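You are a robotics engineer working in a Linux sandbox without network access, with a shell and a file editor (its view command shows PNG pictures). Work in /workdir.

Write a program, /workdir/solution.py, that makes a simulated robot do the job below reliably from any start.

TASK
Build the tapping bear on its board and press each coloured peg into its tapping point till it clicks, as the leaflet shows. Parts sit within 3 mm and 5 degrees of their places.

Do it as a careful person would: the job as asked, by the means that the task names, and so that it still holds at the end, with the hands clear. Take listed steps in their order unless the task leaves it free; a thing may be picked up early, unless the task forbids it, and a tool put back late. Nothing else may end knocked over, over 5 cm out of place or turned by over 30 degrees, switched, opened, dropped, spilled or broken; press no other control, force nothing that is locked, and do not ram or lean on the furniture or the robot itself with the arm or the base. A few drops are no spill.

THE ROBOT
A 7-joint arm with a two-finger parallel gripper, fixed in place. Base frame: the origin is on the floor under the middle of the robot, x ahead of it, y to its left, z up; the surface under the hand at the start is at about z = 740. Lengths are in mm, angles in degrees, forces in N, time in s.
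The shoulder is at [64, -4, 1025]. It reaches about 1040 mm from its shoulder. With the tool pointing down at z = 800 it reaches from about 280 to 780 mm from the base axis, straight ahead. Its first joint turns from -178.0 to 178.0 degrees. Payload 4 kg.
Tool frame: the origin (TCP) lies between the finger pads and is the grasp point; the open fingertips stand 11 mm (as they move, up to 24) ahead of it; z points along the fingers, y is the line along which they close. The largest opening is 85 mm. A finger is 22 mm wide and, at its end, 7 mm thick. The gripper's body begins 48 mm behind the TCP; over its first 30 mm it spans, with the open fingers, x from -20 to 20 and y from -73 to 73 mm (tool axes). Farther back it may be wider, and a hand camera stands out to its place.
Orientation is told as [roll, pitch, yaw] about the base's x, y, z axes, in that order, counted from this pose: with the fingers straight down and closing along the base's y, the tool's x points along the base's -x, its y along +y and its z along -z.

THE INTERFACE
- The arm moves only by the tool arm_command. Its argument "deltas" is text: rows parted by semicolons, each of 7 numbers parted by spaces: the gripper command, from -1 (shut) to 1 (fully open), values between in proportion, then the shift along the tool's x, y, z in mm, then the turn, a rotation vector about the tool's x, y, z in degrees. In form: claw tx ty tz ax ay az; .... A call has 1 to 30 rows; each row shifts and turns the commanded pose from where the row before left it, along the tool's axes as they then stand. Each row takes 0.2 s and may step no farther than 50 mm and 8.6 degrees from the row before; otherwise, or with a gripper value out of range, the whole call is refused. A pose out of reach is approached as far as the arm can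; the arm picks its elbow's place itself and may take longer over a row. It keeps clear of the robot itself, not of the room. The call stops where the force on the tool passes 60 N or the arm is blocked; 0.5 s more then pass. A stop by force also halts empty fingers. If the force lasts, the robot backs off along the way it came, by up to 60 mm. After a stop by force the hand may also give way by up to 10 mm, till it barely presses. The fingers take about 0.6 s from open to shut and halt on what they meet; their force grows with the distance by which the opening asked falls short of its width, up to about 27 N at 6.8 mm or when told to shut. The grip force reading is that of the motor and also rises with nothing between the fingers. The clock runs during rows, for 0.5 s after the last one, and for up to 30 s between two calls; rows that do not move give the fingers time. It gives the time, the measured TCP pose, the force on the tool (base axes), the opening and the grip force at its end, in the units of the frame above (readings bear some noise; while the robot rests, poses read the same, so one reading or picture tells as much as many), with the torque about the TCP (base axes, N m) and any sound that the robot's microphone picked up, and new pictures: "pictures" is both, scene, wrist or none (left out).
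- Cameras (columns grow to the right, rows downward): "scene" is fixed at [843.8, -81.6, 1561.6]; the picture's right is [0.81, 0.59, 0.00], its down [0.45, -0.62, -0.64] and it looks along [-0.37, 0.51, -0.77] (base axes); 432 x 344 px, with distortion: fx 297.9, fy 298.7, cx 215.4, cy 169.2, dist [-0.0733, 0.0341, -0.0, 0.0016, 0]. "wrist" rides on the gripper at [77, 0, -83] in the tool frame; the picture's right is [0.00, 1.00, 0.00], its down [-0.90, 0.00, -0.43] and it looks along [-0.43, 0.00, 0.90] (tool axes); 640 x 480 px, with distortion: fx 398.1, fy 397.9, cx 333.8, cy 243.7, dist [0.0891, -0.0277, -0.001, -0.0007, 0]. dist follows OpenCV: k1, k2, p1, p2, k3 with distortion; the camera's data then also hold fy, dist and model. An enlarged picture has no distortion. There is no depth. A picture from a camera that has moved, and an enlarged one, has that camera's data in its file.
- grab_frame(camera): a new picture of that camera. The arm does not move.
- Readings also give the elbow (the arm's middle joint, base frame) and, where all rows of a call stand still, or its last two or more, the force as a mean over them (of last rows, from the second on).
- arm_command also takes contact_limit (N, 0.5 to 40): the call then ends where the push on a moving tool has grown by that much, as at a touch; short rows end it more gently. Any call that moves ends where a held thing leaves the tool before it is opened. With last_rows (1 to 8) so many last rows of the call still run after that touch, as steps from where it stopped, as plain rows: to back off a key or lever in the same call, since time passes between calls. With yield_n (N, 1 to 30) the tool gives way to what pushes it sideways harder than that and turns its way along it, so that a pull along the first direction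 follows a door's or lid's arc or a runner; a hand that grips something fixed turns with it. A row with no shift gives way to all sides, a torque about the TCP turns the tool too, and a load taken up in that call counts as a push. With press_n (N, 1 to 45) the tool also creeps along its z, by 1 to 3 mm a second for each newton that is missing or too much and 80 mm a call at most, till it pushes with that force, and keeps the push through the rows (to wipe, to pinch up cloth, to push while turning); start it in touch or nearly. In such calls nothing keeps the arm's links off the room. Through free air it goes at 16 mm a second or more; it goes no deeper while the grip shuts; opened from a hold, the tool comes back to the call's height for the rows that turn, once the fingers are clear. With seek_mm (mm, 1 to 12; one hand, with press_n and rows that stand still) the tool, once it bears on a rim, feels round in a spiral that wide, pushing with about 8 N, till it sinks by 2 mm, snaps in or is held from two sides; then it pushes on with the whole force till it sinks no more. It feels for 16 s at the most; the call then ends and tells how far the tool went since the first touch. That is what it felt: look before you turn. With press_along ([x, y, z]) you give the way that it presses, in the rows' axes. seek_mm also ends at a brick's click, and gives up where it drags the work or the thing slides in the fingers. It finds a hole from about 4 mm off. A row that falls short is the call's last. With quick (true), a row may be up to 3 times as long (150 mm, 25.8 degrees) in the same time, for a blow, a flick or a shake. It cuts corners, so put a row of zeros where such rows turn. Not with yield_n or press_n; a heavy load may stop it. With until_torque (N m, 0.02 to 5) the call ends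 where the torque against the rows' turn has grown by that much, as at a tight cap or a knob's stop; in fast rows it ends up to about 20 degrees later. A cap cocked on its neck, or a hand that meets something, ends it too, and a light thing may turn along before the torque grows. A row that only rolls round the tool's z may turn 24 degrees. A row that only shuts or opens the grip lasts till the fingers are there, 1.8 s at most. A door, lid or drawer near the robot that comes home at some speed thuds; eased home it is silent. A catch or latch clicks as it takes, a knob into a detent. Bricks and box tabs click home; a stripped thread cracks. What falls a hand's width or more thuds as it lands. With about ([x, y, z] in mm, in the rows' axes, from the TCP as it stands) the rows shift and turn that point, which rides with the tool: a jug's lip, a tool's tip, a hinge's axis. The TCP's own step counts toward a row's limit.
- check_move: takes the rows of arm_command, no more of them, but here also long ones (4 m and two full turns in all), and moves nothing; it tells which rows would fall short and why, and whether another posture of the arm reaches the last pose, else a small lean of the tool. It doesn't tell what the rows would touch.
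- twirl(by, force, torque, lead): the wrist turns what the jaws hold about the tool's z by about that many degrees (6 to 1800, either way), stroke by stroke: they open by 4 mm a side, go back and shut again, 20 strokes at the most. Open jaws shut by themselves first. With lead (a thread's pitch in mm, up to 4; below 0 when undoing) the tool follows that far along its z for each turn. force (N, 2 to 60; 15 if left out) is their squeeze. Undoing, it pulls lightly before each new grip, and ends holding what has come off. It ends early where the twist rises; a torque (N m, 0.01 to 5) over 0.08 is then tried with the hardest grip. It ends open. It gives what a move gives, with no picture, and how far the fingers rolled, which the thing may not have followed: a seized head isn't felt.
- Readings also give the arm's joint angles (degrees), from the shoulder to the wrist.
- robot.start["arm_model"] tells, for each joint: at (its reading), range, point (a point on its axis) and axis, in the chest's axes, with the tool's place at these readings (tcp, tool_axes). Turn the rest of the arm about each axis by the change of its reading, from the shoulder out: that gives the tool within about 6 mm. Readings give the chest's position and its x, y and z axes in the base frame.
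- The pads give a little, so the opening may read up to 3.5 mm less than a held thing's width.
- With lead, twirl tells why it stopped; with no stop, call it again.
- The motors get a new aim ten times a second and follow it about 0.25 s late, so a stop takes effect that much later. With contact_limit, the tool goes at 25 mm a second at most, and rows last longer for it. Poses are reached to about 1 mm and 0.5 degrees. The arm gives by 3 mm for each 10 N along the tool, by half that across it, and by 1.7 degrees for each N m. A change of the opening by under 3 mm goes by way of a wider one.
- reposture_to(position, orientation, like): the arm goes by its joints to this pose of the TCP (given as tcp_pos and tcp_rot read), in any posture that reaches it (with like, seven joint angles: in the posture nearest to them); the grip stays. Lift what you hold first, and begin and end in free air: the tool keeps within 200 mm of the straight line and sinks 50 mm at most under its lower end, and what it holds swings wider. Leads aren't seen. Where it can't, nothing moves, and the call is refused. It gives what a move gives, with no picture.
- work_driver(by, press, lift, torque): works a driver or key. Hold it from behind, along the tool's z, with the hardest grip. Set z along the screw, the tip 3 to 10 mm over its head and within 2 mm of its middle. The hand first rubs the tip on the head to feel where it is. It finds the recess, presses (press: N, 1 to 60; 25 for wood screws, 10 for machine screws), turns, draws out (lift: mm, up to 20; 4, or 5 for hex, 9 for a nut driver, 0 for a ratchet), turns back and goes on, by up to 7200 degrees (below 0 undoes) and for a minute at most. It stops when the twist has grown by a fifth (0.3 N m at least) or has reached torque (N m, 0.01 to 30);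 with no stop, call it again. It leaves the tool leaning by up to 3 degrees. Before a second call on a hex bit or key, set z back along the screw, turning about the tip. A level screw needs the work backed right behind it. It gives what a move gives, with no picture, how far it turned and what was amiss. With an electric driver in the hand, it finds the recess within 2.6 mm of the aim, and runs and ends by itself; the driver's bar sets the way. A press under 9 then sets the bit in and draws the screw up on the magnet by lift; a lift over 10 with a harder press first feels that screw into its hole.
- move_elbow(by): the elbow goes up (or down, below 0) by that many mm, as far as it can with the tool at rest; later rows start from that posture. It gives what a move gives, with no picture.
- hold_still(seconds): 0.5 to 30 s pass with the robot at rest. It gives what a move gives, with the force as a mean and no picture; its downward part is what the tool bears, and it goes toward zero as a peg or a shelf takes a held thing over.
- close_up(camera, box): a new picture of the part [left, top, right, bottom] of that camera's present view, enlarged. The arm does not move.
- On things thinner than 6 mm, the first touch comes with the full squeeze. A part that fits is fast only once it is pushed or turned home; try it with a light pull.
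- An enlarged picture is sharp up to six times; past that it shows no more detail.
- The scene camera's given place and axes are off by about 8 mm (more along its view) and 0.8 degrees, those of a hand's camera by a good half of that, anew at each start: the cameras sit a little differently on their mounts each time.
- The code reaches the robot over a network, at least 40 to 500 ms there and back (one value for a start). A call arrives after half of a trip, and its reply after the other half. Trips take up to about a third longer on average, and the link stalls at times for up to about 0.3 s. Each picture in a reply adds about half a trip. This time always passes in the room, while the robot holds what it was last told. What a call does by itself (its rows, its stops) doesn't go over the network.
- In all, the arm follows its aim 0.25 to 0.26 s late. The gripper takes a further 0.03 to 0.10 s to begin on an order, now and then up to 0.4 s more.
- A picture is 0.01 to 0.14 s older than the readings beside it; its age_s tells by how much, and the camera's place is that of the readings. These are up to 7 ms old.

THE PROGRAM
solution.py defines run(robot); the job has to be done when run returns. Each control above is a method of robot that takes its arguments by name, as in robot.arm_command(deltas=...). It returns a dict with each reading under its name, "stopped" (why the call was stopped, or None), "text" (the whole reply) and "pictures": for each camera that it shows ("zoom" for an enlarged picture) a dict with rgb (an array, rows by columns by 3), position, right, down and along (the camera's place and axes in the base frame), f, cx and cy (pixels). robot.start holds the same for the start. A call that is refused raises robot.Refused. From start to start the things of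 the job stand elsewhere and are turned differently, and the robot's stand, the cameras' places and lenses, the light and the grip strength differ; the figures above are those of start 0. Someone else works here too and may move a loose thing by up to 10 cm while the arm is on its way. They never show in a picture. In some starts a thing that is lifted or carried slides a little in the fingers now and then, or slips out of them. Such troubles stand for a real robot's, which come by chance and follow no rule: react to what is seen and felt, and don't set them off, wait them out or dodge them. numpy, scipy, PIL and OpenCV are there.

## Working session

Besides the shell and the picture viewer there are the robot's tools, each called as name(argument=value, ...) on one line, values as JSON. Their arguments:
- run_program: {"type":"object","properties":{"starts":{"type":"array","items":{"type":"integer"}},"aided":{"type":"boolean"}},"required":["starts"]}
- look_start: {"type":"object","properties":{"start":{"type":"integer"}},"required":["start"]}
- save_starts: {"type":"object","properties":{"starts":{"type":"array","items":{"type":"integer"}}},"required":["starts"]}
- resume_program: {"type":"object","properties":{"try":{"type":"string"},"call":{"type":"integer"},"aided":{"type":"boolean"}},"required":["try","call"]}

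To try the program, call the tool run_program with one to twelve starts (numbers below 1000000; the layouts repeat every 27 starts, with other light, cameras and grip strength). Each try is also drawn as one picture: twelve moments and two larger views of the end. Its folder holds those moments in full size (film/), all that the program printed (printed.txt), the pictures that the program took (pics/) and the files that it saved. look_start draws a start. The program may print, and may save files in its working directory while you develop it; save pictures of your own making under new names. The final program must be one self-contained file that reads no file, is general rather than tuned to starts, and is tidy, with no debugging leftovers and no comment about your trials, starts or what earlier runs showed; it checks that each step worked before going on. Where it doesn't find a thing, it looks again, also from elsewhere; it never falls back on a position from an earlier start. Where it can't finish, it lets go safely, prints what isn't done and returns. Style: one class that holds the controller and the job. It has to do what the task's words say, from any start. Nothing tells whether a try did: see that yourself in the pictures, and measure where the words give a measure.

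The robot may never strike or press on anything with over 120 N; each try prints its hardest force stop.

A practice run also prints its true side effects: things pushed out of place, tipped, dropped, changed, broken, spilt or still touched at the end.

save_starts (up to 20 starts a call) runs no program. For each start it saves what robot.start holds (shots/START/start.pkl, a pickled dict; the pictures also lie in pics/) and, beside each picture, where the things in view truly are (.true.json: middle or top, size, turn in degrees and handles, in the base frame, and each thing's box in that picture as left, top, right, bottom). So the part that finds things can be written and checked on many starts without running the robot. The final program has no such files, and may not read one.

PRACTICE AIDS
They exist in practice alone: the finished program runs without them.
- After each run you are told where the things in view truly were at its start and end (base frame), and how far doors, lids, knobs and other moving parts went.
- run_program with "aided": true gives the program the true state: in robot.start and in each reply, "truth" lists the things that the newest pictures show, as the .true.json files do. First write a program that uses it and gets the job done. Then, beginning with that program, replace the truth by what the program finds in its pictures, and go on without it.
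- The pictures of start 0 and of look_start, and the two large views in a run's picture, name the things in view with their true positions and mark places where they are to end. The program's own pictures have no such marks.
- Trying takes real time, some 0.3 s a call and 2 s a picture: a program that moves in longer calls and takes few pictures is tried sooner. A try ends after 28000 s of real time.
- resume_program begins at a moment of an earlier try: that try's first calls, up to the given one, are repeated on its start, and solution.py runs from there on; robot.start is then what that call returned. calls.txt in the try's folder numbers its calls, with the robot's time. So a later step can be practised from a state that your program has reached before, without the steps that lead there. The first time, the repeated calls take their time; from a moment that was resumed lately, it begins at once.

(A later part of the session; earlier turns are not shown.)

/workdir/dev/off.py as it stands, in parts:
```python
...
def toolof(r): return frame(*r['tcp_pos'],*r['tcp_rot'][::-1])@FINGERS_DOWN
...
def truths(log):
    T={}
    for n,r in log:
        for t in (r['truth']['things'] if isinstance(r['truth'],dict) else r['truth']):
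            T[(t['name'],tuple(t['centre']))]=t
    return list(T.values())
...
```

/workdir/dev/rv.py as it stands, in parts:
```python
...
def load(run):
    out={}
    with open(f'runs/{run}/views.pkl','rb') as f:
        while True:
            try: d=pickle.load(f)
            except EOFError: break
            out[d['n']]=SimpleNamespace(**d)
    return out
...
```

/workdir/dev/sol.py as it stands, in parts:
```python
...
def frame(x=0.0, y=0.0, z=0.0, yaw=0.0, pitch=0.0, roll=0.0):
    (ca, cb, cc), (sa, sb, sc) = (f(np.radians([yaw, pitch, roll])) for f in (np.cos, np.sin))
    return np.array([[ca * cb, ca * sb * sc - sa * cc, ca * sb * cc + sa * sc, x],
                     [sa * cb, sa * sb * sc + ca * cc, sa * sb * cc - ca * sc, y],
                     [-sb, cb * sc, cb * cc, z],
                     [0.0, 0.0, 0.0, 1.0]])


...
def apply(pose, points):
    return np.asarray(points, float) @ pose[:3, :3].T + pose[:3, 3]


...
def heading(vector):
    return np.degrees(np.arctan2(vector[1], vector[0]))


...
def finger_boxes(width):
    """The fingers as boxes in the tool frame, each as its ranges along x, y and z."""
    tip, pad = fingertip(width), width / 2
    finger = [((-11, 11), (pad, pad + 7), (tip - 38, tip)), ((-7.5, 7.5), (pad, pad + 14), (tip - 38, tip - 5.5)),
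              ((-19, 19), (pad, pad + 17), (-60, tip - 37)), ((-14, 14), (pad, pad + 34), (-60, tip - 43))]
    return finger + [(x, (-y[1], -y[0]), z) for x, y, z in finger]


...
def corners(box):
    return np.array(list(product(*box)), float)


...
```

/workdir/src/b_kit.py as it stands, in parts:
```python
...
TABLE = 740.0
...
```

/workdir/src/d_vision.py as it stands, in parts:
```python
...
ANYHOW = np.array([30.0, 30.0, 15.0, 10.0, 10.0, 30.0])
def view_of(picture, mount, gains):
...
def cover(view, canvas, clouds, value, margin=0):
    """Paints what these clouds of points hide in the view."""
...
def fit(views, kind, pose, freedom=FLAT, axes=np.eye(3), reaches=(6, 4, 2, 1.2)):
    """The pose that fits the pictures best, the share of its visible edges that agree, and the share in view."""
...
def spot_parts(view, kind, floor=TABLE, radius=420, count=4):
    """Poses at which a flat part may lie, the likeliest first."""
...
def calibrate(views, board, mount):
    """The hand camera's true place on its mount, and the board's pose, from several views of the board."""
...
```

```bash
cd /workdir && cat src/e_job.py dev/hook.py dev/rv.py
```

```text
# ---------------------------------------------------------------------------------------------
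# The job. A step that goes amiss raises RuntimeError; the hand then lets go, looks again and retries.
# ---------------------------------------------------------------------------------------------

SLACK = 9.0
HOVER = 45.0
ATTEMPTS = 10


class BearBuilder:
    def __init__(self, robot):
        self.robot = robot
        self.mount, self.gains = np.eye(4), np.ones(3)
        self.board = None
        self.built = ()
        self.loose = []
        self.fixtures = []
        self.held = None
        self.opening = WIDE_OPEN
        self.clicked = set()
        self.note(robot.start)

    # ---- moving -------------------------------------------------------------------------------

    def note(self, reply):
        self.reply = reply
        self.tool = frame(*reply['tcp_pos'], *reply['tcp_rot'][::-1]) @ FINGERS_DOWN
        self.width = float(np.clip(reply['grip_width'], 0, WIDE_OPEN))

    def send(self, poses, stride=45.0, pictures='none', **options):
        """Runs the tool through the poses, and tells whether it got to the end unhindered."""
        rows, last = [], self.tool
        for pose in poses:
            step = inverse(last) @ pose
            turn = Rotation.from_matrix(step[:3, :3]).as_rotvec()
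            count = int(max(np.linalg.norm(step[:3, 3]) / stride, np.degrees(np.linalg.norm(turn)) / 8.3)) + 1
            rows += [[2 * self.opening / WIDE_OPEN - 1, *step[:3, 3] @ cv2.Rodrigues(turn * k / count)[0] / count,
                      *np.degrees(turn) / count] for k in range(count)]
            last = pose
        while rows:
            deltas = '; '.join(' '.join(f'{value:.3f}' for value in row) for row in rows[:30])
            rows = rows[30:]
            self.note(self.robot.arm_command(deltas=deltas, pictures='none' if rows else pictures, **options))
            if self.held and self.width < self.held.width - 7:
                self.loose.append(SimpleNamespace(kind=self.held.kind, pose=self.tool @ self.held.pose, merit=0.0))
                self.held = None
                raise RuntimeError('it slipped out of the fingers')
            if self.reply['stopped'] or 'out of reach' in self.reply['text']:
                return False
        return True

    def move(self, *poses, **options):
        if not self.send([*poses, poses[-1], poses[-1]], **options) or np.abs(self.tool - poses[-1])[:, 3].max() > 8:
            raise RuntimeError('the arm did not get where it was sent')

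    def travel(self, target, **options):
        """Goes to a tool pose, no higher than it takes for the hand and its load to clear everything."""
        path = sweep(self.tool, target)
        points = hand_points(round(max(self.width, self.opening)))
        if self.held:
            points = np.vstack([points, *solids_of(self.held.kind, self.held.pose)])
        need = np.maximum(12 - headroom(self.relief(), path, points)[-1], 0)
        need = cv2.dilate(need[None], np.ones((1, 5), np.uint8))[0]
        need = np.minimum(np.maximum.accumulate(need), np.maximum.accumulate(need[::-1])[::-1])
        path = [raised(pose, lift) for pose, lift in zip(path, need)]
        start = [path[0]] * 2 if need[0] > 1 else []
        end = [path[-1]] * 2 if need[-1] > 1 else []
        self.move(*start, *(path[1:-1] if self.held else path[2:-1:2]), *end, target, **options)

    def lower(self, target, force):
        """Goes slowly to a pose just below; it tells how much of the way was left at a touch."""
        if self.send([target, target], stride=5.0, contact_limit=force):
            return 0.0
        return self.tool[2, 3] - target[2, 3]

    def spread(self, opening):
        self.opening = float(min(opening, WIDE_OPEN))
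        self.send([self.tool] * 2)

    def unwind(self):
        """Brings the arm, at a safe height, into its elbow-up posture."""
        offset = self.tool[:3, 3] - SHOULDER
        azimuth = heading(offset)
        above = raised(self.tool, np.clip(TABLE + 330 - self.tool[2, 3], 0, 400))
        self.send([above])
        for radius in (np.clip(np.linalg.norm(offset[:2]), 450, 550), 500):
            spot = apply(frame(*SHOULDER[:2], TABLE + 340, azimuth), [radius, 0, 0])
            try:
                self.note(self.robot.reposture_to(position=spot.tolist(), orientation=[0, 0, float(wrap(azimuth + 180))],
                                                  like=[float(azimuth), 20, 0, 80, 0, 80, 0]))
                return
            except self.robot.Refused:
                continue

    # ---- looking ------------------------------------------------------------------------------

    def relief(self, without=None):
        clouds = [cloud for thing in self.loose if thing is not without for cloud in solids_of(thing.kind, thing.pose)]
        return relief_of(self.fixtures + solids_of(self.built, self.board) + clouds, self.board[:3, 3])

    def view(self):
        """The newest picture of the hand camera, with what the fingers and the known wood cover in it."""
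        view = view_of(self.reply['pictures']['wrist'], self.mount, self.gains)
        cover(view, view.free, [apply(self.tool, corners(box)) for box in finger_boxes(self.width)], 0, 4)
        return view

    def mark_known(self, view):
        parts = [(thing.kind, thing.pose) for thing in self.loose if thing.kind not in POINTS]
        parts += [(STEPS[step][0], self.board @ STEPS[step][1]) for step in self.built if step < len(PLACES)]
        for kind, pose in parts:
            cover(view, view.wood, solids_of(kind, pose), 1, 2)
            cover(view, view.rings, [moved(pose, oval(x, y, 11.5), z) for part, (x, y, z) in POINTS.values()
                                     if part == kind], 1)

    def look_from(self, eye, twist=0.0, pitch=25.0):
        """Takes a picture with the camera at that point, or as near to it as the arm can bring it."""
        tools, costs = [], []
        for back, spin, tip in product(range(0, 201, 40), range(-120, 121, 20), range(5, 46, 5)):
            tool = frame(*eye, heading(eye - SHOULDER)) @ frame(-back, 0, -back / 4, 180 + spin, tip) @ FINGERS_DOWN
            tools.append(tool @ frame(*-CAMERA))
            costs.append(back / 6 + abs(spin - twist) / 30 + abs(tip - pitch) / 10)
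        tools = np.array(tools)
        costs = costs + strain(tools)
        order = np.argsort(costs)[:150]
        clear = headroom(self.relief(), tools[order], hand_points(WIDE_OPEN))[-1] > 10
        if not np.isfinite(costs[order[clear]]).any():
            return []
        self.travel(tools[order[clear][0]], pictures='wrist')
        return [self.view()]

    def look_round(self, spot, height, span):
        """Two pictures of a spot, from either side of it along the table."""
        eyes = [np.r_[spot[:2], TABLE + height] + side * span * self.board[:3, 0] for side in (-1, 1)]
        eyes.sort(key=lambda eye: np.linalg.norm(eye - self.tool[:3, 3]))
        return [view for eye in eyes for view in self.look_from(eye)]

    def spot_board(self, view, radius, freedom):
        fits = [fit([view], self.built, pose, freedom, reaches=(14, 9, 6, 4, 2))
                for pose in spot_parts(view, self.built, radius=radius)]
        return max(fits, key=lambda found: found.support * min(found.share, 0.6))

    def find_board(self):
        """Finds the board, first in the scene picture, else by sweeping the hand camera over the table."""
        scene = view_of(self.robot.start['pictures']['scene'], np.eye(4), 1.0)
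        self.board = self.spot_board(scene, 1300, FLAT).pose
        spots = [self.board[:2, 3]] + [apply(frame(yaw=yaw), [550, 0, 0])[:2] for yaw in (45, 15, -15, -45, 75)]
        for spot in spots:
            for view in self.look_from(np.r_[spot, TABLE + 400]):
                found = self.spot_board(view, 450, ANYHOW)
                if found.support > 0.6:
                    self.board = frame(*found.pose[:2, 3], TABLE, heading(found.pose[:, 0]))
                    self.gains = self.gains * white_balance(view, found.pose)
                    return
        raise RuntimeError('the board is nowhere to be seen')

    def calibrate(self):
        """Measures where the hand camera really sits, from several views of the board."""
        views = []
        for x, y, height, twist, pitch in ((0, -130, 270, 0, 45), (-90, -60, 240, 100, 15), (-110, 10, 300, 0, 25),
                                           (0, 50, 260, 0, 10), (110, 10, 300, 0, 25), (90, -60, 240, -100, 15)):
            views += self.look_from(apply(self.board, [x, y, height]), twist, pitch)
        mount, board, count, error = calibrate(views, self.board, self.mount)
        if count < 4 or error > 0.8:
            raise RuntimeError('the hand camera could not be calibrated')
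        self.mount, self.board = mount, board

    def find_parts(self, views, kind):
        sightings = []
        for view in views:
            for pose in spot_parts(view, kind, count=6 if kind in ('arm', 'leg') else 3):
                if any(gap(pose, found.pose) < 10 and found.support > 0.85 for found in sightings):
                    continue
                found = fit([view], kind, pose)
                if found.support > 0.4 and found.share > 0.6:
                    showing = [other for other in views if other is view or in_sight(other, pose[:3, 3], 25)]
                    sightings.append(fit(showing, kind, found.pose, reaches=(3, 1.5, 1.2)))
        return [altered(found, merit=found.support) for found in sightings if found.support > 0.55]

    def find_pegs(self, views, colour, relief):
        looks = [peg_looks(view, colour) for view in views]
        spots, sightings = [], []
        for index, view in enumerate(views):
            for spot in spot_pegs(view, looks[index]):
                place = apply(inverse(self.board), np.r_[spot, TABLE])
                if place[1] < -240 or any(np.linalg.norm(spot - other) < 12 for other in spots):
                    continue
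                spots.append(spot)
                floor = height_at(relief, spot)
                if floor > TABLE + 45:
                    continue
                showing = [k for k, other in enumerate(views) if k == index or in_sight(other, np.r_[spot, floor + 15], 14)]
                showing = sorted(showing, key=lambda k: np.linalg.norm(views[k].pose[:2, 3] - spot))[:3]
                found = place_peg([views[k] for k in showing], [looks[k] for k in showing], colour, spot, floor, 12)
                sightings.append(altered(found, merit=found.score * (0.6 + 0.4 * found.support) - 0.1 * (len(showing) < 2)))
        return [found for found in sightings if found.merit > 0.45]

    def identify(self, views, kinds):
        """Brings the list of loose things up to date, for these kinds, with what the views show."""
        wanted = [kind for step, (kind, _) in enumerate(STEPS) if step not in self.built] + ['block']
        seated = [self.board @ STEPS[step][1] for step in self.built if step < len(PLACES)]
        for pegs in (False, True):
            group = [kind for kind in dict.fromkeys(wanted) if kind in kinds and (kind in POINTS) == pegs]
            if not group:
                continue
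            old = [thing for thing in self.loose if thing.kind in group]
            self.loose = [thing for thing in self.loose if thing.kind not in group]
            sightings = [altered(thing, merit=thing.merit - 0.05) for thing in old
                         if not any(in_sight(view, thing.pose[:3, 3], 20 if pegs else 45) for view in views)]
            if pegs:
                for view in views:
                    self.mark_known(view)
                relief = relief_of(self.fixtures + solids_of(self.built, self.board), self.board[:3, 3])
                sightings += [found for kind in group for found in self.find_pegs(views, kind, relief)]
            else:
                sightings += [found for kind in group for found in self.find_parts(views, kind)
                              if all(gap(found.pose, pose) > 12 for pose in seated)]
            for found in sorted(sightings, key=lambda found: -found.merit):
                if (sum(thing.kind == found.kind for thing in self.loose) < wanted.count(found.kind)
                        and all(gap(found.pose, thing.pose) > 12 for thing in self.loose)):
                    self.loose.append(found)

    def survey(self):
        """Looks over the whole work area for the loose things and for what stands in the way."""
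        self.spread(WIDE_OPEN)
        spots = [(x, -140) for x in range(400, -401, -200)] + [(x, 90) for x in range(-400, 401, 200)]
        views = [view for x, y in spots for view in self.look_from(apply(self.board, [x, y, 380]))]
        self.fixtures = find_leaflet(views, self.board) + find_boxes(views)
        self.identify(views, list(HOLES) + list(POINTS))

    def inspect(self, kind, near):
        """A close look at the loose thing of this kind that lies nearest to a pose."""
        self.spread(WIDE_OPEN)
        known = [thing for thing in self.loose if thing.kind == kind]
        if known:
            spot = min(known, key=lambda thing: gap(thing.pose, near)).pose
            views = self.look_round(spot[:3, 3], 210 if kind in POINTS else 260, 45)
            self.identify(views, [kind])
            known = [thing for thing in self.loose if thing.kind == kind and gap(thing.pose, spot) < 30]
            if known:
                return min(known, key=lambda thing: gap(thing.pose, spot))
        raise LookupError(f'the {kind} is not where it was')

    # ---- planning -----------------------------------------------------------------------------

    def goals_of(self, step):
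        kind, place = STEPS[step]
        return np.array([self.board @ place @ frame(yaw=yaw) for yaw in range(0, 360, 15 if kind in POINTS else 360)])

    def free_spots(self, thing, step, relief):
        """Poses in which the thing could be set down on the open table, and what each costs."""
        kind = thing.kind
        spots = [apply(self.board, [x, y, 0]) for x, y in product(range(-330, 391, 30), range(-110, 161, 30))]
        if kind in POINTS:
            room = headroom(relief, np.array([frame(*spot) for spot in spots]), moved(np.eye(4), np.vstack(
                [oval(0, 0, radius) for radius in (1, 15, 30, 45)]), 1.0))[-1]
            spots = sorted((spot for spot, height in zip(spots, room) if height > 0),
                           key=lambda spot: np.linalg.norm(spot[:2] - thing.pose[:2, 3])
                           + 3 * abs(np.linalg.norm(spot[:2] - SHOULDER[:2]) - 580))[:8]
            rests = [(frame(z=PEG_FOOT, yaw=yaw), 0.0) for yaw in range(0, 360, 15)]
            rests += [(frame(z=PEG_RADIUS, yaw=yaw, pitch=90) @ frame(yaw=spin), 60.0)
                      for yaw, spin in product(range(0, 360, 30), range(0, 360, 90))]
            options = [(frame(*spot) @ rest, cost + index / 4) for index, spot in enumerate(spots) for rest, cost in rests]
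        else:
            yaw = heading((self.board @ STEPS[step][1])[:, 0])
            spots = [frame(*spot, yaw + turn) for spot in spots + [np.r_[thing.pose[:2, 3], TABLE]] for turn in range(0, 360, 30)]
            outline = np.vstack([cloud[cloud[:, 2] == 0] * [share, share, 1] + [0, 0, 1] for cloud in model_of(kind).solids for share in (1, 0.7, 0.4)])
            room = headroom(relief, np.array(spots), outline)
            options = [(pose, gap(pose, thing.pose) / 150 + 3.0 * (wide < 0)) for pose, narrow, wide in zip(spots, room[2], room[3]) if narrow > 0]
            options = sorted(options, key=lambda option: option[1] + gap(option[0], frame(*SHOULDER)) / 50)[:250]
        return np.array([pose for pose, _ in options]).reshape(-1, 4, 4), np.array([cost for _, cost in options])

    def plan(self, thing, step):
        """Chooses a grip and where to go with it: to the step's place or, failing that, to a better start."""
        relief = self.relief(without=thing)
        grips = grips_of(thing.kind, thing.pose)
        known = {}

        def tolls(grip, poses, name):
            key = (name, *np.round(grip.pose[:3].ravel() + 0.0, 1)) if thing.kind not in POINTS else (name, *np.round(grip.pose[:3, 2:].ravel(), 2))
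            if key not in known:
                known[key] = toll(relief, poses @ inverse(grip.pose), grip.width + SLACK)
            return known[key]

        picks = np.array([grip.cost + toll(relief, thing.pose[None] @ inverse(grip.pose), grip.width + SLACK)[0] for grip in grips])
        goals = self.goals_of(step)
        places = np.array([tolls(grip, goals, 'place').min() for grip in grips])
        best = np.argmin(picks + places)
        if picks[best] + places[best] < 18:
            return grips[best], goals, True
        spots, costs = self.free_spots(thing, step, relief)
        able = np.flatnonzero(np.isfinite(picks) | np.isfinite(places))
        if len(spots) and len(able):
            table = np.array([tolls(grips[k], spots, 'spot') for k in able])
            first = picks[able, None] + table
            second = (table + (places + [grip.cost for grip in grips])[able, None]).min(0)
            if thing.kind in POINTS:
                second = 0 * costs
            else:
                turns = np.array([turn_between(spot, goals[0]) for spot in spots])
                second = np.minimum(second, 60 + turns / 5 + np.array([gap(spot, frame(*SHOULDER)) for spot in spots]) / 10)
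            total = first + second + costs
            k, spot = np.unravel_index(total.argmin(), total.shape)
            if total[k, spot] < picks[best] + places[best]:
                return grips[able[k]], spots[spot][None], False
        if np.isfinite(picks[best] + places[best]):
            return grips[best], goals, True
        raise RuntimeError(f'there is no way to take the {thing.kind}')

    # ---- handling -----------------------------------------------------------------------------

    def pick(self, thing, grip):
        kind = thing.kind
        self.opening = min(grip.width + SLACK, WIDE_OPEN)
        self.travel(raised(thing.pose @ inverse(grip.pose), HOVER), pictures='wrist')
        view = self.view()
        again = fit([view], kind, thing.pose, np.array([2, 2, 0, 0, 0, 0 if kind in POINTS else 2.0]), reaches=(2.5, 1.5, 1.2))
        if kind not in POINTS:
            if again.support < 0.5:
                raise RuntimeError(f'the {kind} has moved')
            thing.pose = again.pose
        tool = thing.pose @ inverse(grip.pose)
        if self.lower(raised(tool, 8), 4.0) > 0 or self.lower(tool, 4.0) > 1.5:
            raise RuntimeError(f'the fingers met something beside the {kind}')
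        pose = inverse(self.tool) @ thing.pose
        self.spread(0)
        if abs(self.width - grip.width + 1) > 3.5:
            raise RuntimeError(f'the fingers missed the {kind}')
        self.loose = [other for other in self.loose if other is not thing]
        pose[1, 3] = grip.pose[1, 3]
        self.held = altered(grip, pose=pose)
        self.move(raised(self.tool, 25), stride=12.0, pictures='wrist')
        self.check_hold(self.view())

    def check_hold(self, view):
        """Measures how the held thing sits in the fingers."""
        kind, pose = self.held.kind, self.tool @ self.held.pose
        if kind in POINTS:
            found = fit([view], kind, pose, np.array([0.25, 0.3, 0.5, 0, 1.0, 0]), self.tool[:3, :3], (3, 2, 1.2))
        else:
            found = fit([view], kind, pose, np.array([2, 1, 2, 2, 4, 3.0]), self.tool[:3, :3])
        if found.support > 0.5:
            self.held.pose = inverse(self.tool) @ found.pose
        return found

    def release(self):
        held, self.held = self.held, None
        self.loose.append(SimpleNamespace(kind=held.kind, pose=self.tool @ held.pose, merit=0.5))
        self.spread(self.width + SLACK - 1)
        self.move(raised(self.tool, 30), stride=10.0)

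    def best_goal(self, goals):
        costs = toll(self.relief(), goals @ inverse(self.held.pose), self.held.width + SLACK)
        costs += [turn_between(goal @ inverse(self.held.pose), self.tool) / 200 for goal in goals]
        return goals[costs.argmin()]

    def put_down(self, goal):
        self.travel(raised(goal, 15) @ inverse(self.held.pose), pictures='wrist')
        self.check_hold(self.view())
        self.lower(raised(goal, -2.5) @ inverse(self.held.pose), 2.5)
        self.release()

    def aim(self, step, goal, height):
        """Hovers with the held thing over its place and measures both; gives the place as now seen."""
        self.travel(raised(goal, height) @ inverse(self.held.pose), pictures='wrist')
        view = self.view()
        self.check_hold(view)
        cover(view, view.free, solids_of(self.held.kind, self.tool @ self.held.pose), 0, 5)
        found = fit([view], self.built, self.board, np.array([1.5, 1.5, 0, 0, 0, 0.5]), reaches=(4, 2, 1.2))
        if found.support < 0.4:
            raise RuntimeError('the board has moved')
        goal = found.pose @ inverse(self.board) @ goal
        self.board = found.pose
        if self.held.kind in POINTS:
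            part = POINTS[self.held.kind][0]
            place = self.board @ dict(PLACES)[part]
            found = fit([view], part, place, np.array([0.5, 0.5, 0, 0, 0, 0.3]), reaches=(1.5, 1.2))
            goal = found.pose @ inverse(place) @ goal
        return goal

    def mount_part(self, step, goal):
        goal = self.aim(step, goal, 30)
        tool = goal @ inverse(self.held.pose)
        self.lower(raised(tool, 18), 5.0)
        left = self.lower(raised(tool, -2), 7.0)
        self.release()

    def insert_peg(self, step, goal):
        goal = self.aim(step, goal, 25)
        tool = goal @ inverse(self.held.pose)
        self.lower(raised(tool, 13), 4.0)
        left = self.lower(raised(tool, -2), 5.0)
        for _ in range(4):
            self.lower(raised(self.tool, -4), 8.0)
        self.lower(raised(self.tool, 6), 40)
        self.release()

    def do_step(self, step):
        kind, place = STEPS[step]
        for _ in range(ATTEMPTS):
            try:
                thing = self.inspect(kind, self.board @ place)
                grip, goals, final = self.plan(thing, step)
                self.pick(thing, grip)
                goal = self.best_goal(goals)
                if not final:
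                    self.put_down(goal)
                    continue
                (self.insert_peg if kind in POINTS else self.mount_part)(step, goal)
                self.loose.pop()
                self.built += (step,)
                return True
            except LookupError as trouble:
                print(trouble)
                self.survey()
            except RuntimeError as trouble:
                print(trouble)
                self.held = None
                self.spread(self.width + SLACK)
                self.send([raised(self.tool, 50)])
        return False

    def build(self):
        self.unwind()
        self.find_board()
        self.calibrate()
        self.survey()
        for step in range(len(STEPS)):
            self.do_step(step)
        self.look_from(apply(self.board, [0, 0, 350]))


def run(robot):
    BearBuilder(robot).build()


# ======================= development hook (not part of the final program) =======================
import time as _time, traceback as _tb, pickle as _pickle
np.set_printoptions(precision=2, suppress=True, linewidth=200)
_LOG = open('log.txt', 'w', buffering=1)
_S = SimpleNamespace(calls=0, depth=0, views=[], pics=0)
def _log(*a): print('  ' * _S.depth + ' '.join(str(x) for x in a), file=_LOG)
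def _p(pose): return f'[{pose[0,3]:.1f} {pose[1,3]:.1f} {pose[2,3]:.1f} yaw {heading(pose[:,0]):.1f} lean {lean(pose):.1f}]'
def _fmt(x):
    if isinstance(x, np.ndarray) and x.shape == (4, 4): return _p(x)
    if isinstance(x, np.ndarray): return str(x) if x.size < 8 else f'array{x.shape}'
    if isinstance(x, SimpleNamespace):
        if hasattr(x, 'tones'): return f'view{getattr(x, "n", "")}'
        return '{' + ' '.join(f'{k}={_fmt(v)}' for k, v in vars(x).items() if k not in ('heights',)) + '}'
    if isinstance(x, (list, tuple)): return '(' + ', '.join(_fmt(v) for v in x) + ')'
    if isinstance(x, (float, np.floating)): return f'{x:.2f}'
    return str(x)
class _Robot:
    def __init__(s, r): s.r = r; s.start = r.start; s.Refused = r.Refused
    def __getattr__(s, name):
        def call(**k):
            _S.calls += 1
            try: r = getattr(s.r, name)(**k)
            except Exception as e:
                _log('#', _S.calls, name, 'REFUSED', e); raise
            o = {a: (round(b, 1) if isinstance(b, float) else b) for a, b in k.items() if a not in ('deltas', 'pictures')}
            known = ('time', 'tcp_', 'force', 'torque', 'grip_', 'joint', 'elbow', 'chest', 'mean force', 'picture', 'wrist', 'scene', 'truth')
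            extra = [l[:200] for l in r['text'].split('\n') if l.strip() and not l.startswith(known)]
            if 'tcp_pos' in r:
                _log('#', _S.calls, name[:3], k.get('deltas', '').count(';') + 1, o or '', f"t={r['time']}", r['tcp_pos'], r['tcp_rot'], 'F', r['force'], 'w', r['grip_width'], 'q', np.round(r['joint angles']).astype(int).tolist(), extra or '')
            return r
        return call
def _wrap(name):
    f = getattr(BearBuilder, name)
    def g(self, *a, **k):
        _log('>', name, *[_fmt(x) for x in a]); _S.depth += 1; t = _time.process_time()
        try: r = f(self, *a, **k)
        except BaseException as e:
            _S.depth -= 1; _log('!', name, repr(e)); raise
        _S.depth -= 1
        if r is not None: _log('<', name, _fmt(r), f'cpu {_time.process_time() - t:.1f}')
        if name in ('survey',):
            for th in self.loose: _log('   ', _fmt(th))
        if name == 'calibrate': _log('mount', self.mount[:3, 3], np.degrees(cv2.Rodrigues(self.mount[:3, :3])[0].ravel()), _p(self.board), self.gains)
        if name == 'check_hold': _log('held', self.held and self.held.pose[:3, 3], self.held and Rotation.from_matrix(self.held.pose[:3, :3] @ FINGERS_DOWN[:3, :3]).as_euler('zyx', degrees=True))
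        if name == 'aim': _log('board', _p(self.board))
        return r
    setattr(BearBuilder, name, g)
for _n in [n for n, f in vars(BearBuilder).items() if callable(f) and n not in ('__init__', 'note', 'send', 'move', 'travel', 'spread', 'relief', 'view', 'mark_known', 'look_from', 'look_round', 'goals_of', 'free_spots', 'find_parts', 'find_pegs', 'identify', 'best_goal', 'build')]: _wrap(_n)
_view = BearBuilder.view
def _v(self):
    v = _view(self); v.n = _S.calls
    pic = dict(self.reply['pictures']['wrist']); pic['rgb'] = cv2.imencode('.jpg', pic['rgb'], [1, 97, cv2.IMWRITE_JPEG_SAMPLING_FACTOR, cv2.IMWRITE_JPEG_SAMPLING_FACTOR_444])[1]
    with open('views.pkl', 'ab') as f:
        _pickle.dump(dict(n=v.n, pic=pic, tool=self.tool, width=self.width, mount=self.mount, gains=self.gains, board=self.board, built=self.built, loose=self.loose, held=self.held, fixtures=self.fixtures, truth=self.reply.get('truth')), f)
    return v
BearBuilder.view = _v
def run(robot):
    b = BearBuilder(_Robot(robot))
    try: b.build()
    except BaseException:
        _log(_tb.format_exc()); print(_tb.format_exc()[-600:])
    _log('END', b.built, 'cpu', _time.process_time())
from off import *
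def load(run):
    out={}
    with open(f'runs/{run}/views.pkl','rb') as f:
        while True:
            try: d=pickle.load(f)
            except EOFError: break
            out[d['n']]=SimpleNamespace(**d)
    return out
def vw(d):
    pic=dict(d.pic);pic['rgb']=cv2.imdecode(pic['rgb'],1)
    v=view_of(pic,d.mount,d.gains)
    cover(v,v.free,[apply(d.tool,corners(b)) for b in finger_boxes(d.width)],0,4)
    return v
def canvas(v,S=1):
    im=np.ascontiguousarray(v.rgb[:,:,::-1].clip(0,255).astype(np.uint8));e=cv2.morphologyEx(v.free,cv2.MORPH_GRADIENT,np.ones((2,2),np.uint8))>0;im[e]=(0,0,200)
    return cv2.resize(im,None,fx=S,fy=S)
def dots(im,v,k,pose,S=1,good=(0,255,0)):
    m=match(v,k,pose,1.2)
    if not m: return im
    e=misses(v,m,pose);ok=np.abs(e)<max(.9*zoom(v,pose[:3,3]),1.1)
    for u,o,w in zip(project(v,apply(pose,m.points)),ok,m.weights):
        cv2.circle(im,tuple(np.round((u+.5)*S-.5).astype(int)),1,(255,0,255) if w<.5 else good if o else (0,0,255),-1)
    return im
if __name__=='__main__':
    V=load(sys.argv[1]);ims=[];ns=[int(a) for a in sys.argv[2:]]
    for n in ns:
        d=V[n];v=vw(d);im=canvas(v)
        if d.held:
            dots(im,v,d.held.kind,d.tool@d.held.pose,good=(255,255,0))
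            cover(v,v.free,solids_of(d.held.kind,d.tool@d.held.pose),0,5)
        if d.board is not None: dots(im,v,d.built,d.board)
        for t in d.loose: dots(im,v,t.kind,t.pose)
        ims.append(im)
    mont(ims,min(len(ims),3 if len(ims)!=4 else 2),'dev/m1.png',ns)
```

```bash
cd /workdir && cat dev/t11.py dev/off.py dev/t10.py dev/mont.py; ls runs; ls runs/010_start3 | head -30; cat start0/pics/000_scene.true.json 2>/dev/null | head -c 1500; ls start0/pics shots/3 shots/3/pics
```

```text
from rv import *
V=load('010_start3');B=V[22].board
ims=[]
for n,d in V.items():
    v=vw(d);m=inverse(d.tool)@v.told
    if n==3: m0=m
    dm=inverse(m0)@m
    if n<22 and n>9: continue
    if d.held:
        f=fit([v],d.held.kind,d.tool@d.held.pose,np.array([2,1,2,2,4,3.]),d.tool[:3,:3])
        cover(v,v.free,solids_of(d.held.kind,f.pose),0,5)
    f2=fit([v],d.built,B,np.array([1.5,1.5,0,0,0,.5]),reaches=(4,2,1.2))
    f3=fit([v],d.built,B,np.array([1.5,1.5,2,0,0,.5]),reaches=(4,2,1.2))
    c=apply(inverse(B),ground(v,v.centre,760)[0])
    print(n,dm[:3,3],np.degrees(cv2.Rodrigues(dm[:3,:3])[0].ravel()),'|',apply(f2.pose,c)-apply(B,c),round(heading(f2.pose[:,0]),2),round(f2.support,2),round(f2.share,2),apply(f3.pose,c)-apply(B,c))
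    if n in(29,42,55,68,81,94):
        im=canvas(v);dots(im,v,d.built,f2.pose);dots(im,vw(d),d.held.kind,f.pose,good=(255,255,0));ims.append(im)
mont(ims,3,'dev/m1.png')
import pickle,sys,time,glob
sys.path.insert(0,'/workdir/dev')
from sol import *
from mont import mont
np.set_printoptions(precision=2,suppress=True,linewidth=170)
def toolof(r): return frame(*r['tcp_pos'],*r['tcp_rot'][::-1])@FINGERS_DOWN
def mk(r,mount=np.eye(4),gains=1.0,cam='wrist'):
    v=view_of(r['pictures'][cam],mount,gains)
    cover(v,v.free,[apply(toolof(r),corners(b)) for b in finger_boxes(r['grip_width'])],0,4)
    return v
def draw(v,items,im=None,S=1):
    if im is None:
        im=np.ascontiguousarray(v.rgb[:,:,::-1].astype(np.uint8)); im[v.free==0]//=2; im[v.free==0,2]+=40
        im=cv2.resize(im,None,fx=S,fy=S)
    for k,p in items:
        pts,_,_=edges_of(v,k,p)
        for u in project(v,apply(p,pts)):
            u=(u+.5)*S-.5
            if 0<=u[0]<im.shape[1]-1 and 0<=u[1]<im.shape[0]-1: im[int(round(u[1])),int(round(u[0]))]=(0,255,255)
    return im
def truths(log):
    T={}
    for n,r in log:
        for t in (r['truth']['things'] if isinstance(r['truth'],dict) else r['truth']):
            T[(t['name'],tuple(t['centre']))]=t
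    return list(T.values())
def setup(log):
    vs=[mk(r) for n,r in log if n=='board']
    b=[t for t in truths(log) if t['name']=='bear board'][0]
    f=max([fit(vs[:1],(),p,ANYHOW,reaches=(14,10,6,3,2)) for p in spot_parts(vs[0],())],key=lambda f:f.support*f.share)
    board=frame(*f.pose[:2,3],TABLE,heading(f.pose[:,0]))
    gains=white_balance(vs[0],f.pose)
    vs=[mk(r,gains=gains) for n,r in log if n=='board']
    mount,board,n,res=calibrate(vs,board,np.eye(4))
    return mount,board,gains,n,res,b,vs
def mark(v,T):
    for t in T:
        k=t['name'].split()[-1]
        if k in MODELS:
            P=frame(*t['centre'][:2],740,t['yaw'])
            cover(v,v.wood,solids_of(k,P),1,2)
            for i,(c,(part,p)) in enumerate(POINTS.items()):
                if part==k: cover(v,v.rings,[moved(P,oval(p[0],p[1],12),p[2])],i+1)
    return v
from off import *
import json
for s in range(27):
    st=pickle.load(open(f'shots/{s}/start.pkl','rb'))
    T={}
    for cam in('scene','wrist'):
        for t in json.load(open(f'shots/{s}/pics/000_{cam}.true.json'))['things']: T[(t['name'],tuple(t['centre']))]=t
    b=BearBuilder(SimpleNamespace(start=st));t0=time.time()
    for t in T.values():
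        k=t['name'].split()[-1];P=frame(*t['centre'][:2],740,t['yaw'])
        if k=='board': b.board=P
        elif k=='peg':
            b.loose.append(SimpleNamespace(kind=t['name'].split()[0],merit=1,pose=P@(frame(z=20) if t['tilt']<45 else frame(z=7.4,pitch=90) if t['tilt']<135 else frame(z=10,roll=180))))
        elif k in HOLES: b.loose.append(SimpleNamespace(kind=k,pose=P,merit=1))
    b.fixtures=[apply(b.board@frame(0,215),corners(((-225,225),(0.42*(h-15)-8,205),(h,)))) for h in range(15,271,15)]
    out=[]
    for i,(k,place) in enumerate(STEPS):
        th=[t for t in b.loose if t.kind==k]
        if not th: out.append(k+'?');b.built+=(i,);continue
        th=min(th,key=lambda t:gap(t.pose,b.board@place));o=k[:3]
        for _ in range(4):
            try: g,goals,final=b.plan(th,i)
            except RuntimeError: o+='!FAIL';break
            tool=th.pose@inverse(g.pose);o+=f':{180-lean(tool):.0f}'
            if final: break
            th.pose=goals[0];o+='>'
        out.append(o);b.loose=[t for t in b.loose if t is not th];b.built+=(i,)
    print(s,round(gap(b.board,frame(*SHOULDER))),' '.join(out),round(time.time()-t0),flush=True)
import cv2,numpy as np,sys
def mont(ims,cols,out,labels=None):
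    h=max(i.shape[0] for i in ims);w=max(i.shape[1] for i in ims)
    rows=(len(ims)+cols-1)//cols
    M=np.zeros((rows*h,cols*w,3),np.uint8)
    for k,i in enumerate(ims):
        i=i.copy()
        if labels: cv2.putText(i,str(labels[k]),(4,18),0,0.6,(0,255,255),2)
        M[k//cols*h:k//cols*h+i.shape[0],k%cols*w:k%cols*w+i.shape[1]]=i
    cv2.imwrite(out,M)
002_start1
004_start0
005_start0
006_start0
007_start1
007_start12
007_start14
007_start15
007_start17
007_start20
007_start25
007_start3
007_start4
007_start6
007_start8
007_start9
008_start0
009_start0
010_start3
calls.txt
film
film.png
log.txt
pics
printed.txt
solution.py
views.pkl
shots/3:
pics
start.pkl

shots/3/pics:
000_scene.json
000_scene.png
000_scene.true.json
000_wrist.json
000_wrist.png
000_wrist.true.json

start0/pics:
000_scene.json
000_scene.png
000_wrist.json
000_wrist.png
```

View /workdir/start0/pics/000_wrist.png

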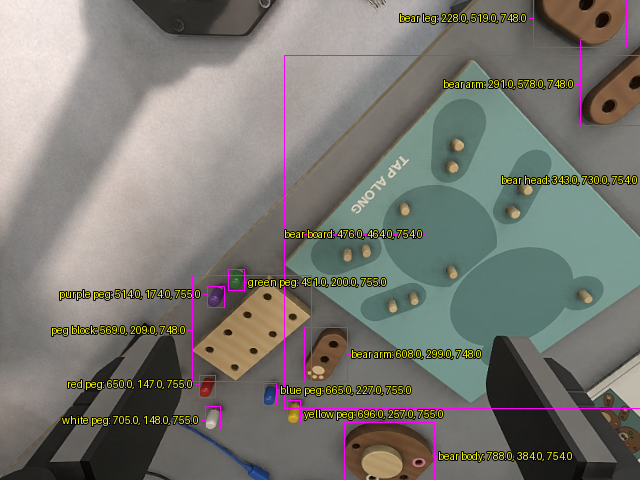

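```bash
cd /workdir && python dev/t11.py; python - <<'P'
import pickle
st=pickle.load(open('shots/3/start.pkl','rb'))
print(st.keys()); print(st['arm_model']); print(st['text'][:1500])
print({k:(v if k!='rgb' else v.shape) for k,v in st['pictures']['wrist'].items()})
P
```

```text
3 [0. 0. 0.] [0. 0. 0.] | [ 4.09 -2.17  0.  ] -40.81 0.79 0.97 [ 4.22 -2.36 -2.53]
4 [ 0.08  0.03 -0.3 ] [ 0.04 -0.03 -0.04] | [ 3.72 -1.38  0.  ] -40.86 0.69 0.43 [ 4.42 -2.02 -2.98]
5 [0.13 1.8  0.03] [0.1  0.04 0.04] | [1.97 3.37 0.  ] -40.95 0.57 0.64 [ 2.35  3.7  -2.54]
6 [ 0.1  -0.22 -0.14] [-0.01 -0.02  0.01] | [ 4.2  -1.38  0.  ] -40.83 0.68 0.71 [ 4.64 -1.54 -2.1 ]
7 [-0.35  0.4  -0.18] [0.01 0.02 0.  ] | [ 3.62 -1.47  0.  ] -40.71 0.61 0.72 [ 3.51 -2.61 -2.82]
8 [-0.25 -0.13  0.1 ] [-0.02  0.01  0.02] | [ 3.56 -2.93  0.  ] -40.83 0.6 0.72 [ 3.34 -2.86 -2.79]
9 [-1.44  0.62  0.  ] [0.03 0.11 0.01] | [-2.01 -3.64  0.  ] -40.7 0.64 0.65 [-2.27 -3.93 -2.25]
22 [-0.36 -0.05  0.24] [0.05 0.02 0.03] | [-0.95  1.92  0.  ] -40.94 0.92 0.04 [-0.79  2.04 -0.07]
23 [0.14 0.01 0.1 ] [ 0.04 -0.03 -0.02] | [-0.52  0.07  0.  ] -41.17 0.99 0.22 [-0.41 -0.03  0.39]
24 [ 0.    0.17 -0.05] [-0.01 -0.06 -0.04] | [-1.54  1.09  0.  ] -41.16 0.94 0.03 [-1.14  0.43  1.21]
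28 [-0.35  0.23  0.07] [ 0.03 -0.04 -0.01] | [-1.59  1.52  0.  ] -41.13 0.94 0.03 [-0.93  0.74  1.48]
29 [ 0.21  1.58 -0.05] [ 0.14 -0.04 -0.01] | [ 0.27 -0.1   0.  ] -41.11 0.92 0.22 [ 0.29 -0.05  0.36]
35 [0.02 0.54 0.15] [ 0.03 -0.03 -0.01] | [ 0.49 -0.84  0.  ] -41.15 1.0 0.11 [ 0.27 -0.83  0.42]
36 [ 0.23  0.46 -0.36] [0.07 0.01 0.01] | [ 2.05 -1.11  0.  ] -41.27 1.0 0.02 [ 1.23 -0.84  1.34]
37 [ 0.34  1.51 -0.11] [ 0.16  0.01 -0.06] | [0. 0. 0.] -41.15 0.0 0.0 [0. 0. 0.]
41 [ 0.22  1.37 -0.17] [ 0.18 -0.02 -0.05] | [0. 0. 0.] -41.15 0.0 0.0 [0. 0. 0.]
42 [0.02 1.38 0.  ] [ 0.15  0.   -0.01] | [-0.27 -1.41  0.  ] -41.56 0.94 0.18 [-0.12 -1.17  0.56]
48 [-0.22  0.16  0.04] [ 0.03 -0.01  0.03] | [-0.3  0.9  0. ] -41.08 0.9 0.21 [-0.14  0.69  0.58]
49 [-0.58  0.09 -0.19] [-0.01  0.03 -0.02] | [-0.96  1.9   0.  ] -41.05 0.88 0.05 [-0.94  1.71  0.32]
50 [0.32 1.38 0.03] [ 0.07 -0.01 -0.02] | [0. 0. 0.] -41.15 0.0 0.0 [0. 0. 0.]
54 [0.41 1.24 0.07] [ 0.09 -0.08 -0.01] | [0. 0. 0.] -41.15 0.0 0.0 [0. 0. 0.]
55 [0.04 1.11 0.25] [ 0.07  0.03 -0.03] | [-0.53  0.14  0.  ] -41.04 0.89 0.2 [-0.57  0.24  0.43]
61 [ 0.33  0.24 -0.11] [ 0.05 -0.04  0.  ] | [ 1.1 -0.2  0. ] -41.22 0.89 0.34 [0.7  0.15 1.1 ]
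62 [0.1  0.57 0.02] [ 0.03 -0.07 -0.01] | [ 1.12 -0.74  0.  ] -41.17 0.96 0.09 [ 1.35 -1.06 -0.76]
63 [0.27 1.01 0.18] [ 0.06 -0.03 -0.  ] | [ 1.55 -2.23  0.  ] -41.12 0.94 0.03 [ 1.2  -1.04  1.25]
67 [0.3  1.02 0.08] [ 0.03 -0.06 -0.06] | [ 1.83 -2.04  0.  ] -41.07 1.0 0.02 [ 0.53 -0.95  1.76]
68 [-0.56  1.9   0.68] [ 0.16  0.11 -0.03] | [ 0.27 -0.42  0.  ] -41.12 0.81 0.18 [ 0.22 -0.33  0.4 ]
74 [ 0.3   0.33 -0.05] [ 0.04 -0.03  0.01] | [1.18 0.86 0.  ] -41.42 0.92 0.22 [0.85 0.67 1.17]
75 [ 0.33  0.55 -0.1 ] [ 0.05 -0.03 -0.01] | [1.81 0.24 0.  ] -41.28 0.97 0.1 [1.48 0.3  0.53]
76 [ 0.03  0.4  -0.52] [ 0.07 -0.01 -0.02] | [ 1.83 -0.69  0.  ] -41.23 1.0 0.04 [ 1.8  -1.5  -0.83]
80 [ 0.28  0.38 -0.38] [ 0.01 -0.03 -0.02] | [ 2.06 -1.66  0.  ] -41.21 1.0 0.03 [ 2.07 -3.12 -1.35]
81 [0.36 1.02 0.07] [ 0.1  -0.02 -0.03] | [0.42 0.41 0.  ] -41.0 0.96 0.13 [0.4  0.41 0.02]
87 [ 0.33  0.29 -0.16] [0.09 0.01 0.02] | [ 1.81 -0.28  0.  ] -41.25 0.91 0.04 [ 1.73 -0.27  0.12]
88 [0.27 0.77 0.02] [ 0.13 -0.02 -0.  ] | [0. 0. 0.] -41.15 0.0 0.0 [0. 0. 0.]
89 [0.39 0.97 0.02] [ 0.07 -0.   -0.07] | [0. 0. 0.] -41.15 0.0 0.0 [0. 0. 0.]
93 [0.08 0.97 0.09] [ 0.11 -0.03 -0.01] | [0. 0. 0.] -41.15 0.0 0.0 [0. 0. 0.]
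94 [-0.57  1.86  0.44] [0.1  0.1  0.01] | [ 0.32 -0.31  0.  ] -41.1 0.61 0.07 [ 0.01 -0.44  1.98]
100 [-0.35  0.31 -0.36] [ 0.    0.02 -0.01] | [0.77 0.85 0.  ] -41.15 1.0 0.01 [0.68 0.79 0.43]
101 [-0.3   0.18 -0.43] [ 0.02 -0.02  0.01] | [-0.09  1.79  0.  ] -41.1 1.0 0.03 [-0.01  1.28  1.4 ]
102 [-1.44  0.5  -0.35] [0.03 0.06 0.01] | [0.49 1.44 0.  ] -41.08 0.96 0.11 [0.56 1.2  0.28]
dict_keys(['stopped', 'text', 'time', 'tcp_pos', 'tcp_rot', 'force', 'torque', 'grip_width', 'grip_force', 'joint angles', 'elbow', 'chest position', 'chest axes', 'pictures', 'arm_model'])
{'at': [74.4, 18.14, 0.02, 91.9, 0.0, 69.96, 105.62], 'range': [[-175.0, 175.0], [-126.0, 126.0], [-175.0, 175.0], [2.0, 145.0], [-175.0, 175.0], [-117.0, 117.0], [-175.0, 175.0]], 'point': [[60.0, 0.0, -128.4], [65.2, -1.4, 0.0], [88.9, 59.9, 199.9], [100.4, 124.7, 399.9], [147.0, 315.0, 328.4], [173.6, 410.9, 292.2], [173.4, 410.9, 124.7]], 'axis': [[0.0, 0.0, 1.0], [-0.9632, 0.2689, 0.0], [-0.0837, -0.2998, -0.9503], [-0.9631, 0.2692, -0.0001], [-0.2529, -0.9048, 0.3426], [-0.9631, 0.2692, 0.0], [0.0, 0.0, 1.0]], 'slides': [False, False, False, False, False, False, False], 'tcp': [173.4, 410.9, -17.3], 'tool_axes': [[-1.0, 0.0, 0.0], [0.0, 1.0, 0.0], [0.0, 0.0, -1.0]]}
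time: 0.0
tcp_pos: [173.4, 411.0, 1007.7]
tcp_rot: [0.0, 0.0, 0.0]
force: [0.3, -0.6, 0.5]
torque: [0.02, 0.01, 0.0]
grip_width: 85.0
grip_force: 0.0
joint angles: [74.4, 18.1, 0.0, 91.9, 0.0, 70.0, 105.6]
elbow: [99.1, 126.2, 1424.0]
chest position: [0.0, -0.0, 1024.7]
chest axes: [[1.0, 0.0, 0.0], [0.0, 1.0, 0.0], [0.0, 0.0, 1.0]]
{'position': array([  97.4,  411.1, 1091. ]), 'right': array([5.e-04, 1.e+00, 6.e-04]), 'down': array([ 9.032e-01, -7.000e-04,  4.292e-01]), 'along': array([ 4.292e-01,  4.000e-04, -9.032e-01]), 'f': 398.1, 'cx': 333.8, 'cy': 243.7, 'fy': 397.9, 'dist': array([ 0.0891, -0.0277, -0.001 , -0.0007,  0.    ]), 'model': 'radial', 'age_s': 0.041, 'rgb': (480, 640, 3)}
```

```bash
cd /workdir && ls runs/007_start1 runs/006_start0; cat > dev/t12.py <<'P'
from rv import *
import os
N=np.eye(4);N[:3]=np.c_[[0,1,0],[-0.9032,0,-0.4292],[-0.4292,0,0.9032],[77,0,-83]]
def both(rs):
    out=[]
    for mode in (0,1):
        vs=[]
        for pic,tool,w in rs:
            v=view_of(pic,np.eye(4),1.0);cover(v,v.free,[apply(tool,corners(b)) for b in finger_boxes(w)],0,4)
            if mode: v.told=v.pose=tool@N
            vs.append(v)
        f=max([fit(vs[:1],(),p,ANYHOW,reaches=(14,10,6,3,2)) for p in spot_parts(vs[0],())],key=lambda f:f.support*f.share)
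        board=frame(*f.pose[:2,3],TABLE,heading(f.pose[:,0]))
        m,b,n,res=calibrate(vs,board,np.eye(4))
        out.append((m,b,n,res))
        print(mode,m[:3,3],np.degrees(cv2.Rodrigues(m[:3,:3])[0].ravel()),b[:3,3],round(heading(b[:,0]),2),n,round(res,3))
V=load('010_start3');rs=[]
for n in range(3,10):
    d=V[n];pic=dict(d.pic);pic['rgb']=cv2.imdecode(pic['rgb'],1);rs.append((pic,d.tool,d.width))
both(rs)
for run in sorted(glob.glob('runs/007_*'))[:7]:
    f=glob.glob(run+'/*.pkl')[0];log=pickle.load(open(f,'rb'))
    b=[t for t in truths(log) if t['name']=='bear board'][0];print(run,b['centre'],b['yaw'])
    both([(r['pictures']['wrist'],toolof(r),r['grip_width']) for n,r in log if n=='board'])
P
python dev/t12.py
```

```text
runs/006_start0:
calls.txt
film
film.png
log.pkl
pics
printed.txt
solution.py

runs/007_start1:
calls.txt
film
film.png
log.pkl
pics
printed.txt
solution.py
0 [-3.67  1.79 -2.37] [ 0.13 -0.17  0.31] [452.24 458.33 739.61] -41.15 7 0.298
1 [-3.57  2.   -2.15] [ 0.05 -0.21  0.29] [451.48 458.09 738.95] -41.1 7 0.32Traceback (most recent call last):
  File "/workdir/dev/t12.py", line 23, in <module>
    b=[t for t in truths(log) if t['name']=='bear board'][0];print(run,b['centre'],b['yaw'])
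                  ~~~~~~^^^^^
  File "/workdir/dev/off.py", line 23, in truths
    for n,r in log:
        ^^^
ValueError: too many values to unpack (expected 2)
```

```bash
cd /workdir && ls runs/007_start1/*.pkl; python - <<'P'
import pickle
for r in ('007_start1','006_start0'):
    log=pickle.load(open(f'runs/{r}/log.pkl','rb'))
    print(type(log),len(log),[type(x) for x in log[0]],[x[0] for x in log][:40])
P
sed -n 1,12p dev/t7.py; grep -n "true\|truly" -i runs/010_start3/printed.txt | head; cat shots/3/pics/000_scene.true.json | python -c "
import json,sys
for t in json.load(sys.stdin)['things']: print(t['name'],t['centre'],t['yaw'],t.get('tilt'))"
```

```text
runs/007_start1/log.pkl
from off import *
cal=pickle.load(open('dev/cal.pkl','rb'))
good={c:[] for c in POINTS};bad={c:[] for c in POINTS};tiles=[];labs=[]
for d in sorted(cal)[1:]:
    log=pickle.load(open(d+'/log.pkl','rb'))[1]
    mount,board,gains=cal[d];T=truths(log);t0=time.time()
    vs=[mark(mk(r,mount,gains),T) for n,r in log[3:7]]
    for c in POINTS:
        t=[t for t in T if t['name']==c+' peg']
        if not t: continue
        t=t[0];p=np.array(t['centre'])
        for v in vs:
bear board [452.0, 458.0, 754.0] -41.0 0
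bear body [679.0, 346.0, 754.0] -141.0 0
bear head [341.0, 708.0, 754.0] -46.0 0
bear arm [608.0, 236.0, 748.0] -74.0 0
bear arm [283.0, 585.0, 748.0] 96.0 0
bear leg [213.0, 508.0, 748.0] -124.0 0
bear leg [120.0, 571.0, 748.0] 86.0 0
red peg [412.0, 218.0, 755.0] 164.0 0
orange peg [497.0, 109.0, 755.0] 99.0 0
yellow peg [582.0, 37.0, 755.0] -97.0 0
green peg [757.0, 181.0, 755.0] 126.0 0
blue peg [650.0, 136.0, 755.0] 146.0 0
purple peg [570.0, 329.0, 755.0] -146.0 0
pink peg [621.0, 49.0, 755.0] 119.0 0
white peg [536.0, 77.0, 755.0] 130.0 0Traceback (most recent call last):
  File "<stdin>", line 4, in <module>
KeyError: 0
```

```bash
cd /workdir && sed -i "s/log=pickle.load(open(f,'rb'))/log=pickle.load(open(f,'rb'))[1]/; s/\[:7\]:/:/" dev/t12.py && python dev/t12.py
```

```text
0 [-3.67  1.79 -2.37] [ 0.13 -0.17  0.31] [452.24 458.33 739.61] -41.15 7 0.298
1 [-3.57  2.   -2.15] [ 0.05 -0.21  0.29] [451.48 458.09 738.95] -41.1 7 0.32
runs/007_start1 [447.0, 421.0, 754.0] -44.0
0 [-6.29  0.54 -2.2 ] [-0.82  0.43 -0.15] [446.16 420.9  740.01] -44.07 4 0.208
1 [-4.9   0.37 -2.87] [-0.91  0.15  0.39] [447.22 421.65 739.92] -44.65 4 0.227
runs/007_start12 [416.0, 413.0, 754.0] -43.0
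0 [ 2.7  -0.29  0.61] [-0.01  0.3   0.26] [415.48 414.31 740.13] -43.37 4 0.207
1 [ 2.15  0.35 -0.01] [-0.02  0.42  0.08] [416.01 413.33 740.19] -43.22 4 0.2
runs/007_start14 [495.0, 398.0, 754.0] -42.0
0 [-0.37 -1.55  4.87] [ 0.21  0.2  -0.53] [494.38 398.5  740.13] -42.03 4 0.208
1 [ 0.86 -1.08  5.08] [ 0.2  -0.04 -0.05] [495.   398.   739.55] -42.53 4 0.228
runs/007_start15 [670.0, 240.0, 754.0] -90.0
0 [ 0.32 -6.49 -2.11] [ 0.44  0.21 -0.15] [669.42 239.58 739.94] -89.86 4 0.226
1 [ 1.04 -6.45 -1.97] [0.38 0.08 0.18] [669.92 240.19 739.35] -90.16 4 0.213
runs/007_start17 [406.0, 408.0, 754.0] -48.0
0 [ 1.73 -1.96 -9.26] [-0.1   0.54 -0.06] [406.9  407.73 739.73] -47.89 4 0.221
1 [ 1.46 -1.58 -9.71] [-0.19  0.61 -0.22] [405.77 408.39 739.75] -47.75 4 0.218
runs/007_start20 [494.0, 476.0, 754.0] -46.0
0 [ 0.38 -3.02  5.47] [ 0.12 -0.15 -0.2 ] [495.01 476.34 739.89] -45.61 4 0.206
1 [-0.2  -2.8   4.86] [ 0.03 -0.04 -0.46] [493.87 476.28 740.21] -45.34 4 0.235
runs/007_start25 [520.0, 190.0, 754.0] -90.0
0 [ 4.16  1.49 -5.42] [-0.13 -0.22  0.53] [520.61 189.19 739.97] -90.22 4 0.198
1 [ 3.59  1.88 -5.48] [-0.15 -0.11  0.26] [519.83 190.29 739.61] -89.88 4 0.204
runs/007_start3 [452.0, 458.0, 754.0] -41.0
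0 [-3.38  1.88 -3.07] [ 0.06 -0.22  0.22] [452.   458.02 740.09] -41.07 4 0.199
1 [-3.61  2.42 -3.  ] [ 0.11 -0.2   0.19] [451.57 457.88 739.52] -41.05 4 0.258
runs/007_start4 [641.0, 289.0, 754.0] -91.0
0 [ 3.77 -6.95 -8.24] [-0.29  0.13  0.13] [641.85 287.81 740.1 ] -90.29 4 0.222
1 [ 3.89 -6.25 -8.19] [-0.27  0.09  0.16] [641.27 288.97 739.74] -90.35 4 0.231
runs/007_start6 [516.0, 361.0, 754.0] -45.0
0 [ 3.95  3.71 -0.75] [ 0.32  0.37 -0.49] [516.25 361.06 739.86] -44.49 4 0.268
1 [ 4.55  3.9  -0.95] [ 0.23  0.22 -0.13] [516.06 360.58 739.82] -44.88 4 0.294
runs/007_start8 [410.0, 467.0, 754.0] -45.0
0 [-0.27  0.89  2.9 ] [0.37 0.1  0.24] [409.14 466.38 740.  ] -44.75 4 0.207
1 [-0.19  1.28  2.74] [0.32 0.07 0.24] [410.07 466.57 739.9 ] -44.8 4 0.222
runs/007_start9 [481.0, 467.0, 754.0] -45.0
0 [ 4.01 -1.96 -0.94] [-0.08  0.28  0.71] [480.   466.03 740.03] -45.08 4 0.202
1 [ 3.5  -1.51 -1.33] [-0.12  0.35  0.63] [480.67 466.74 740.07] -44.94 4 0.241
```

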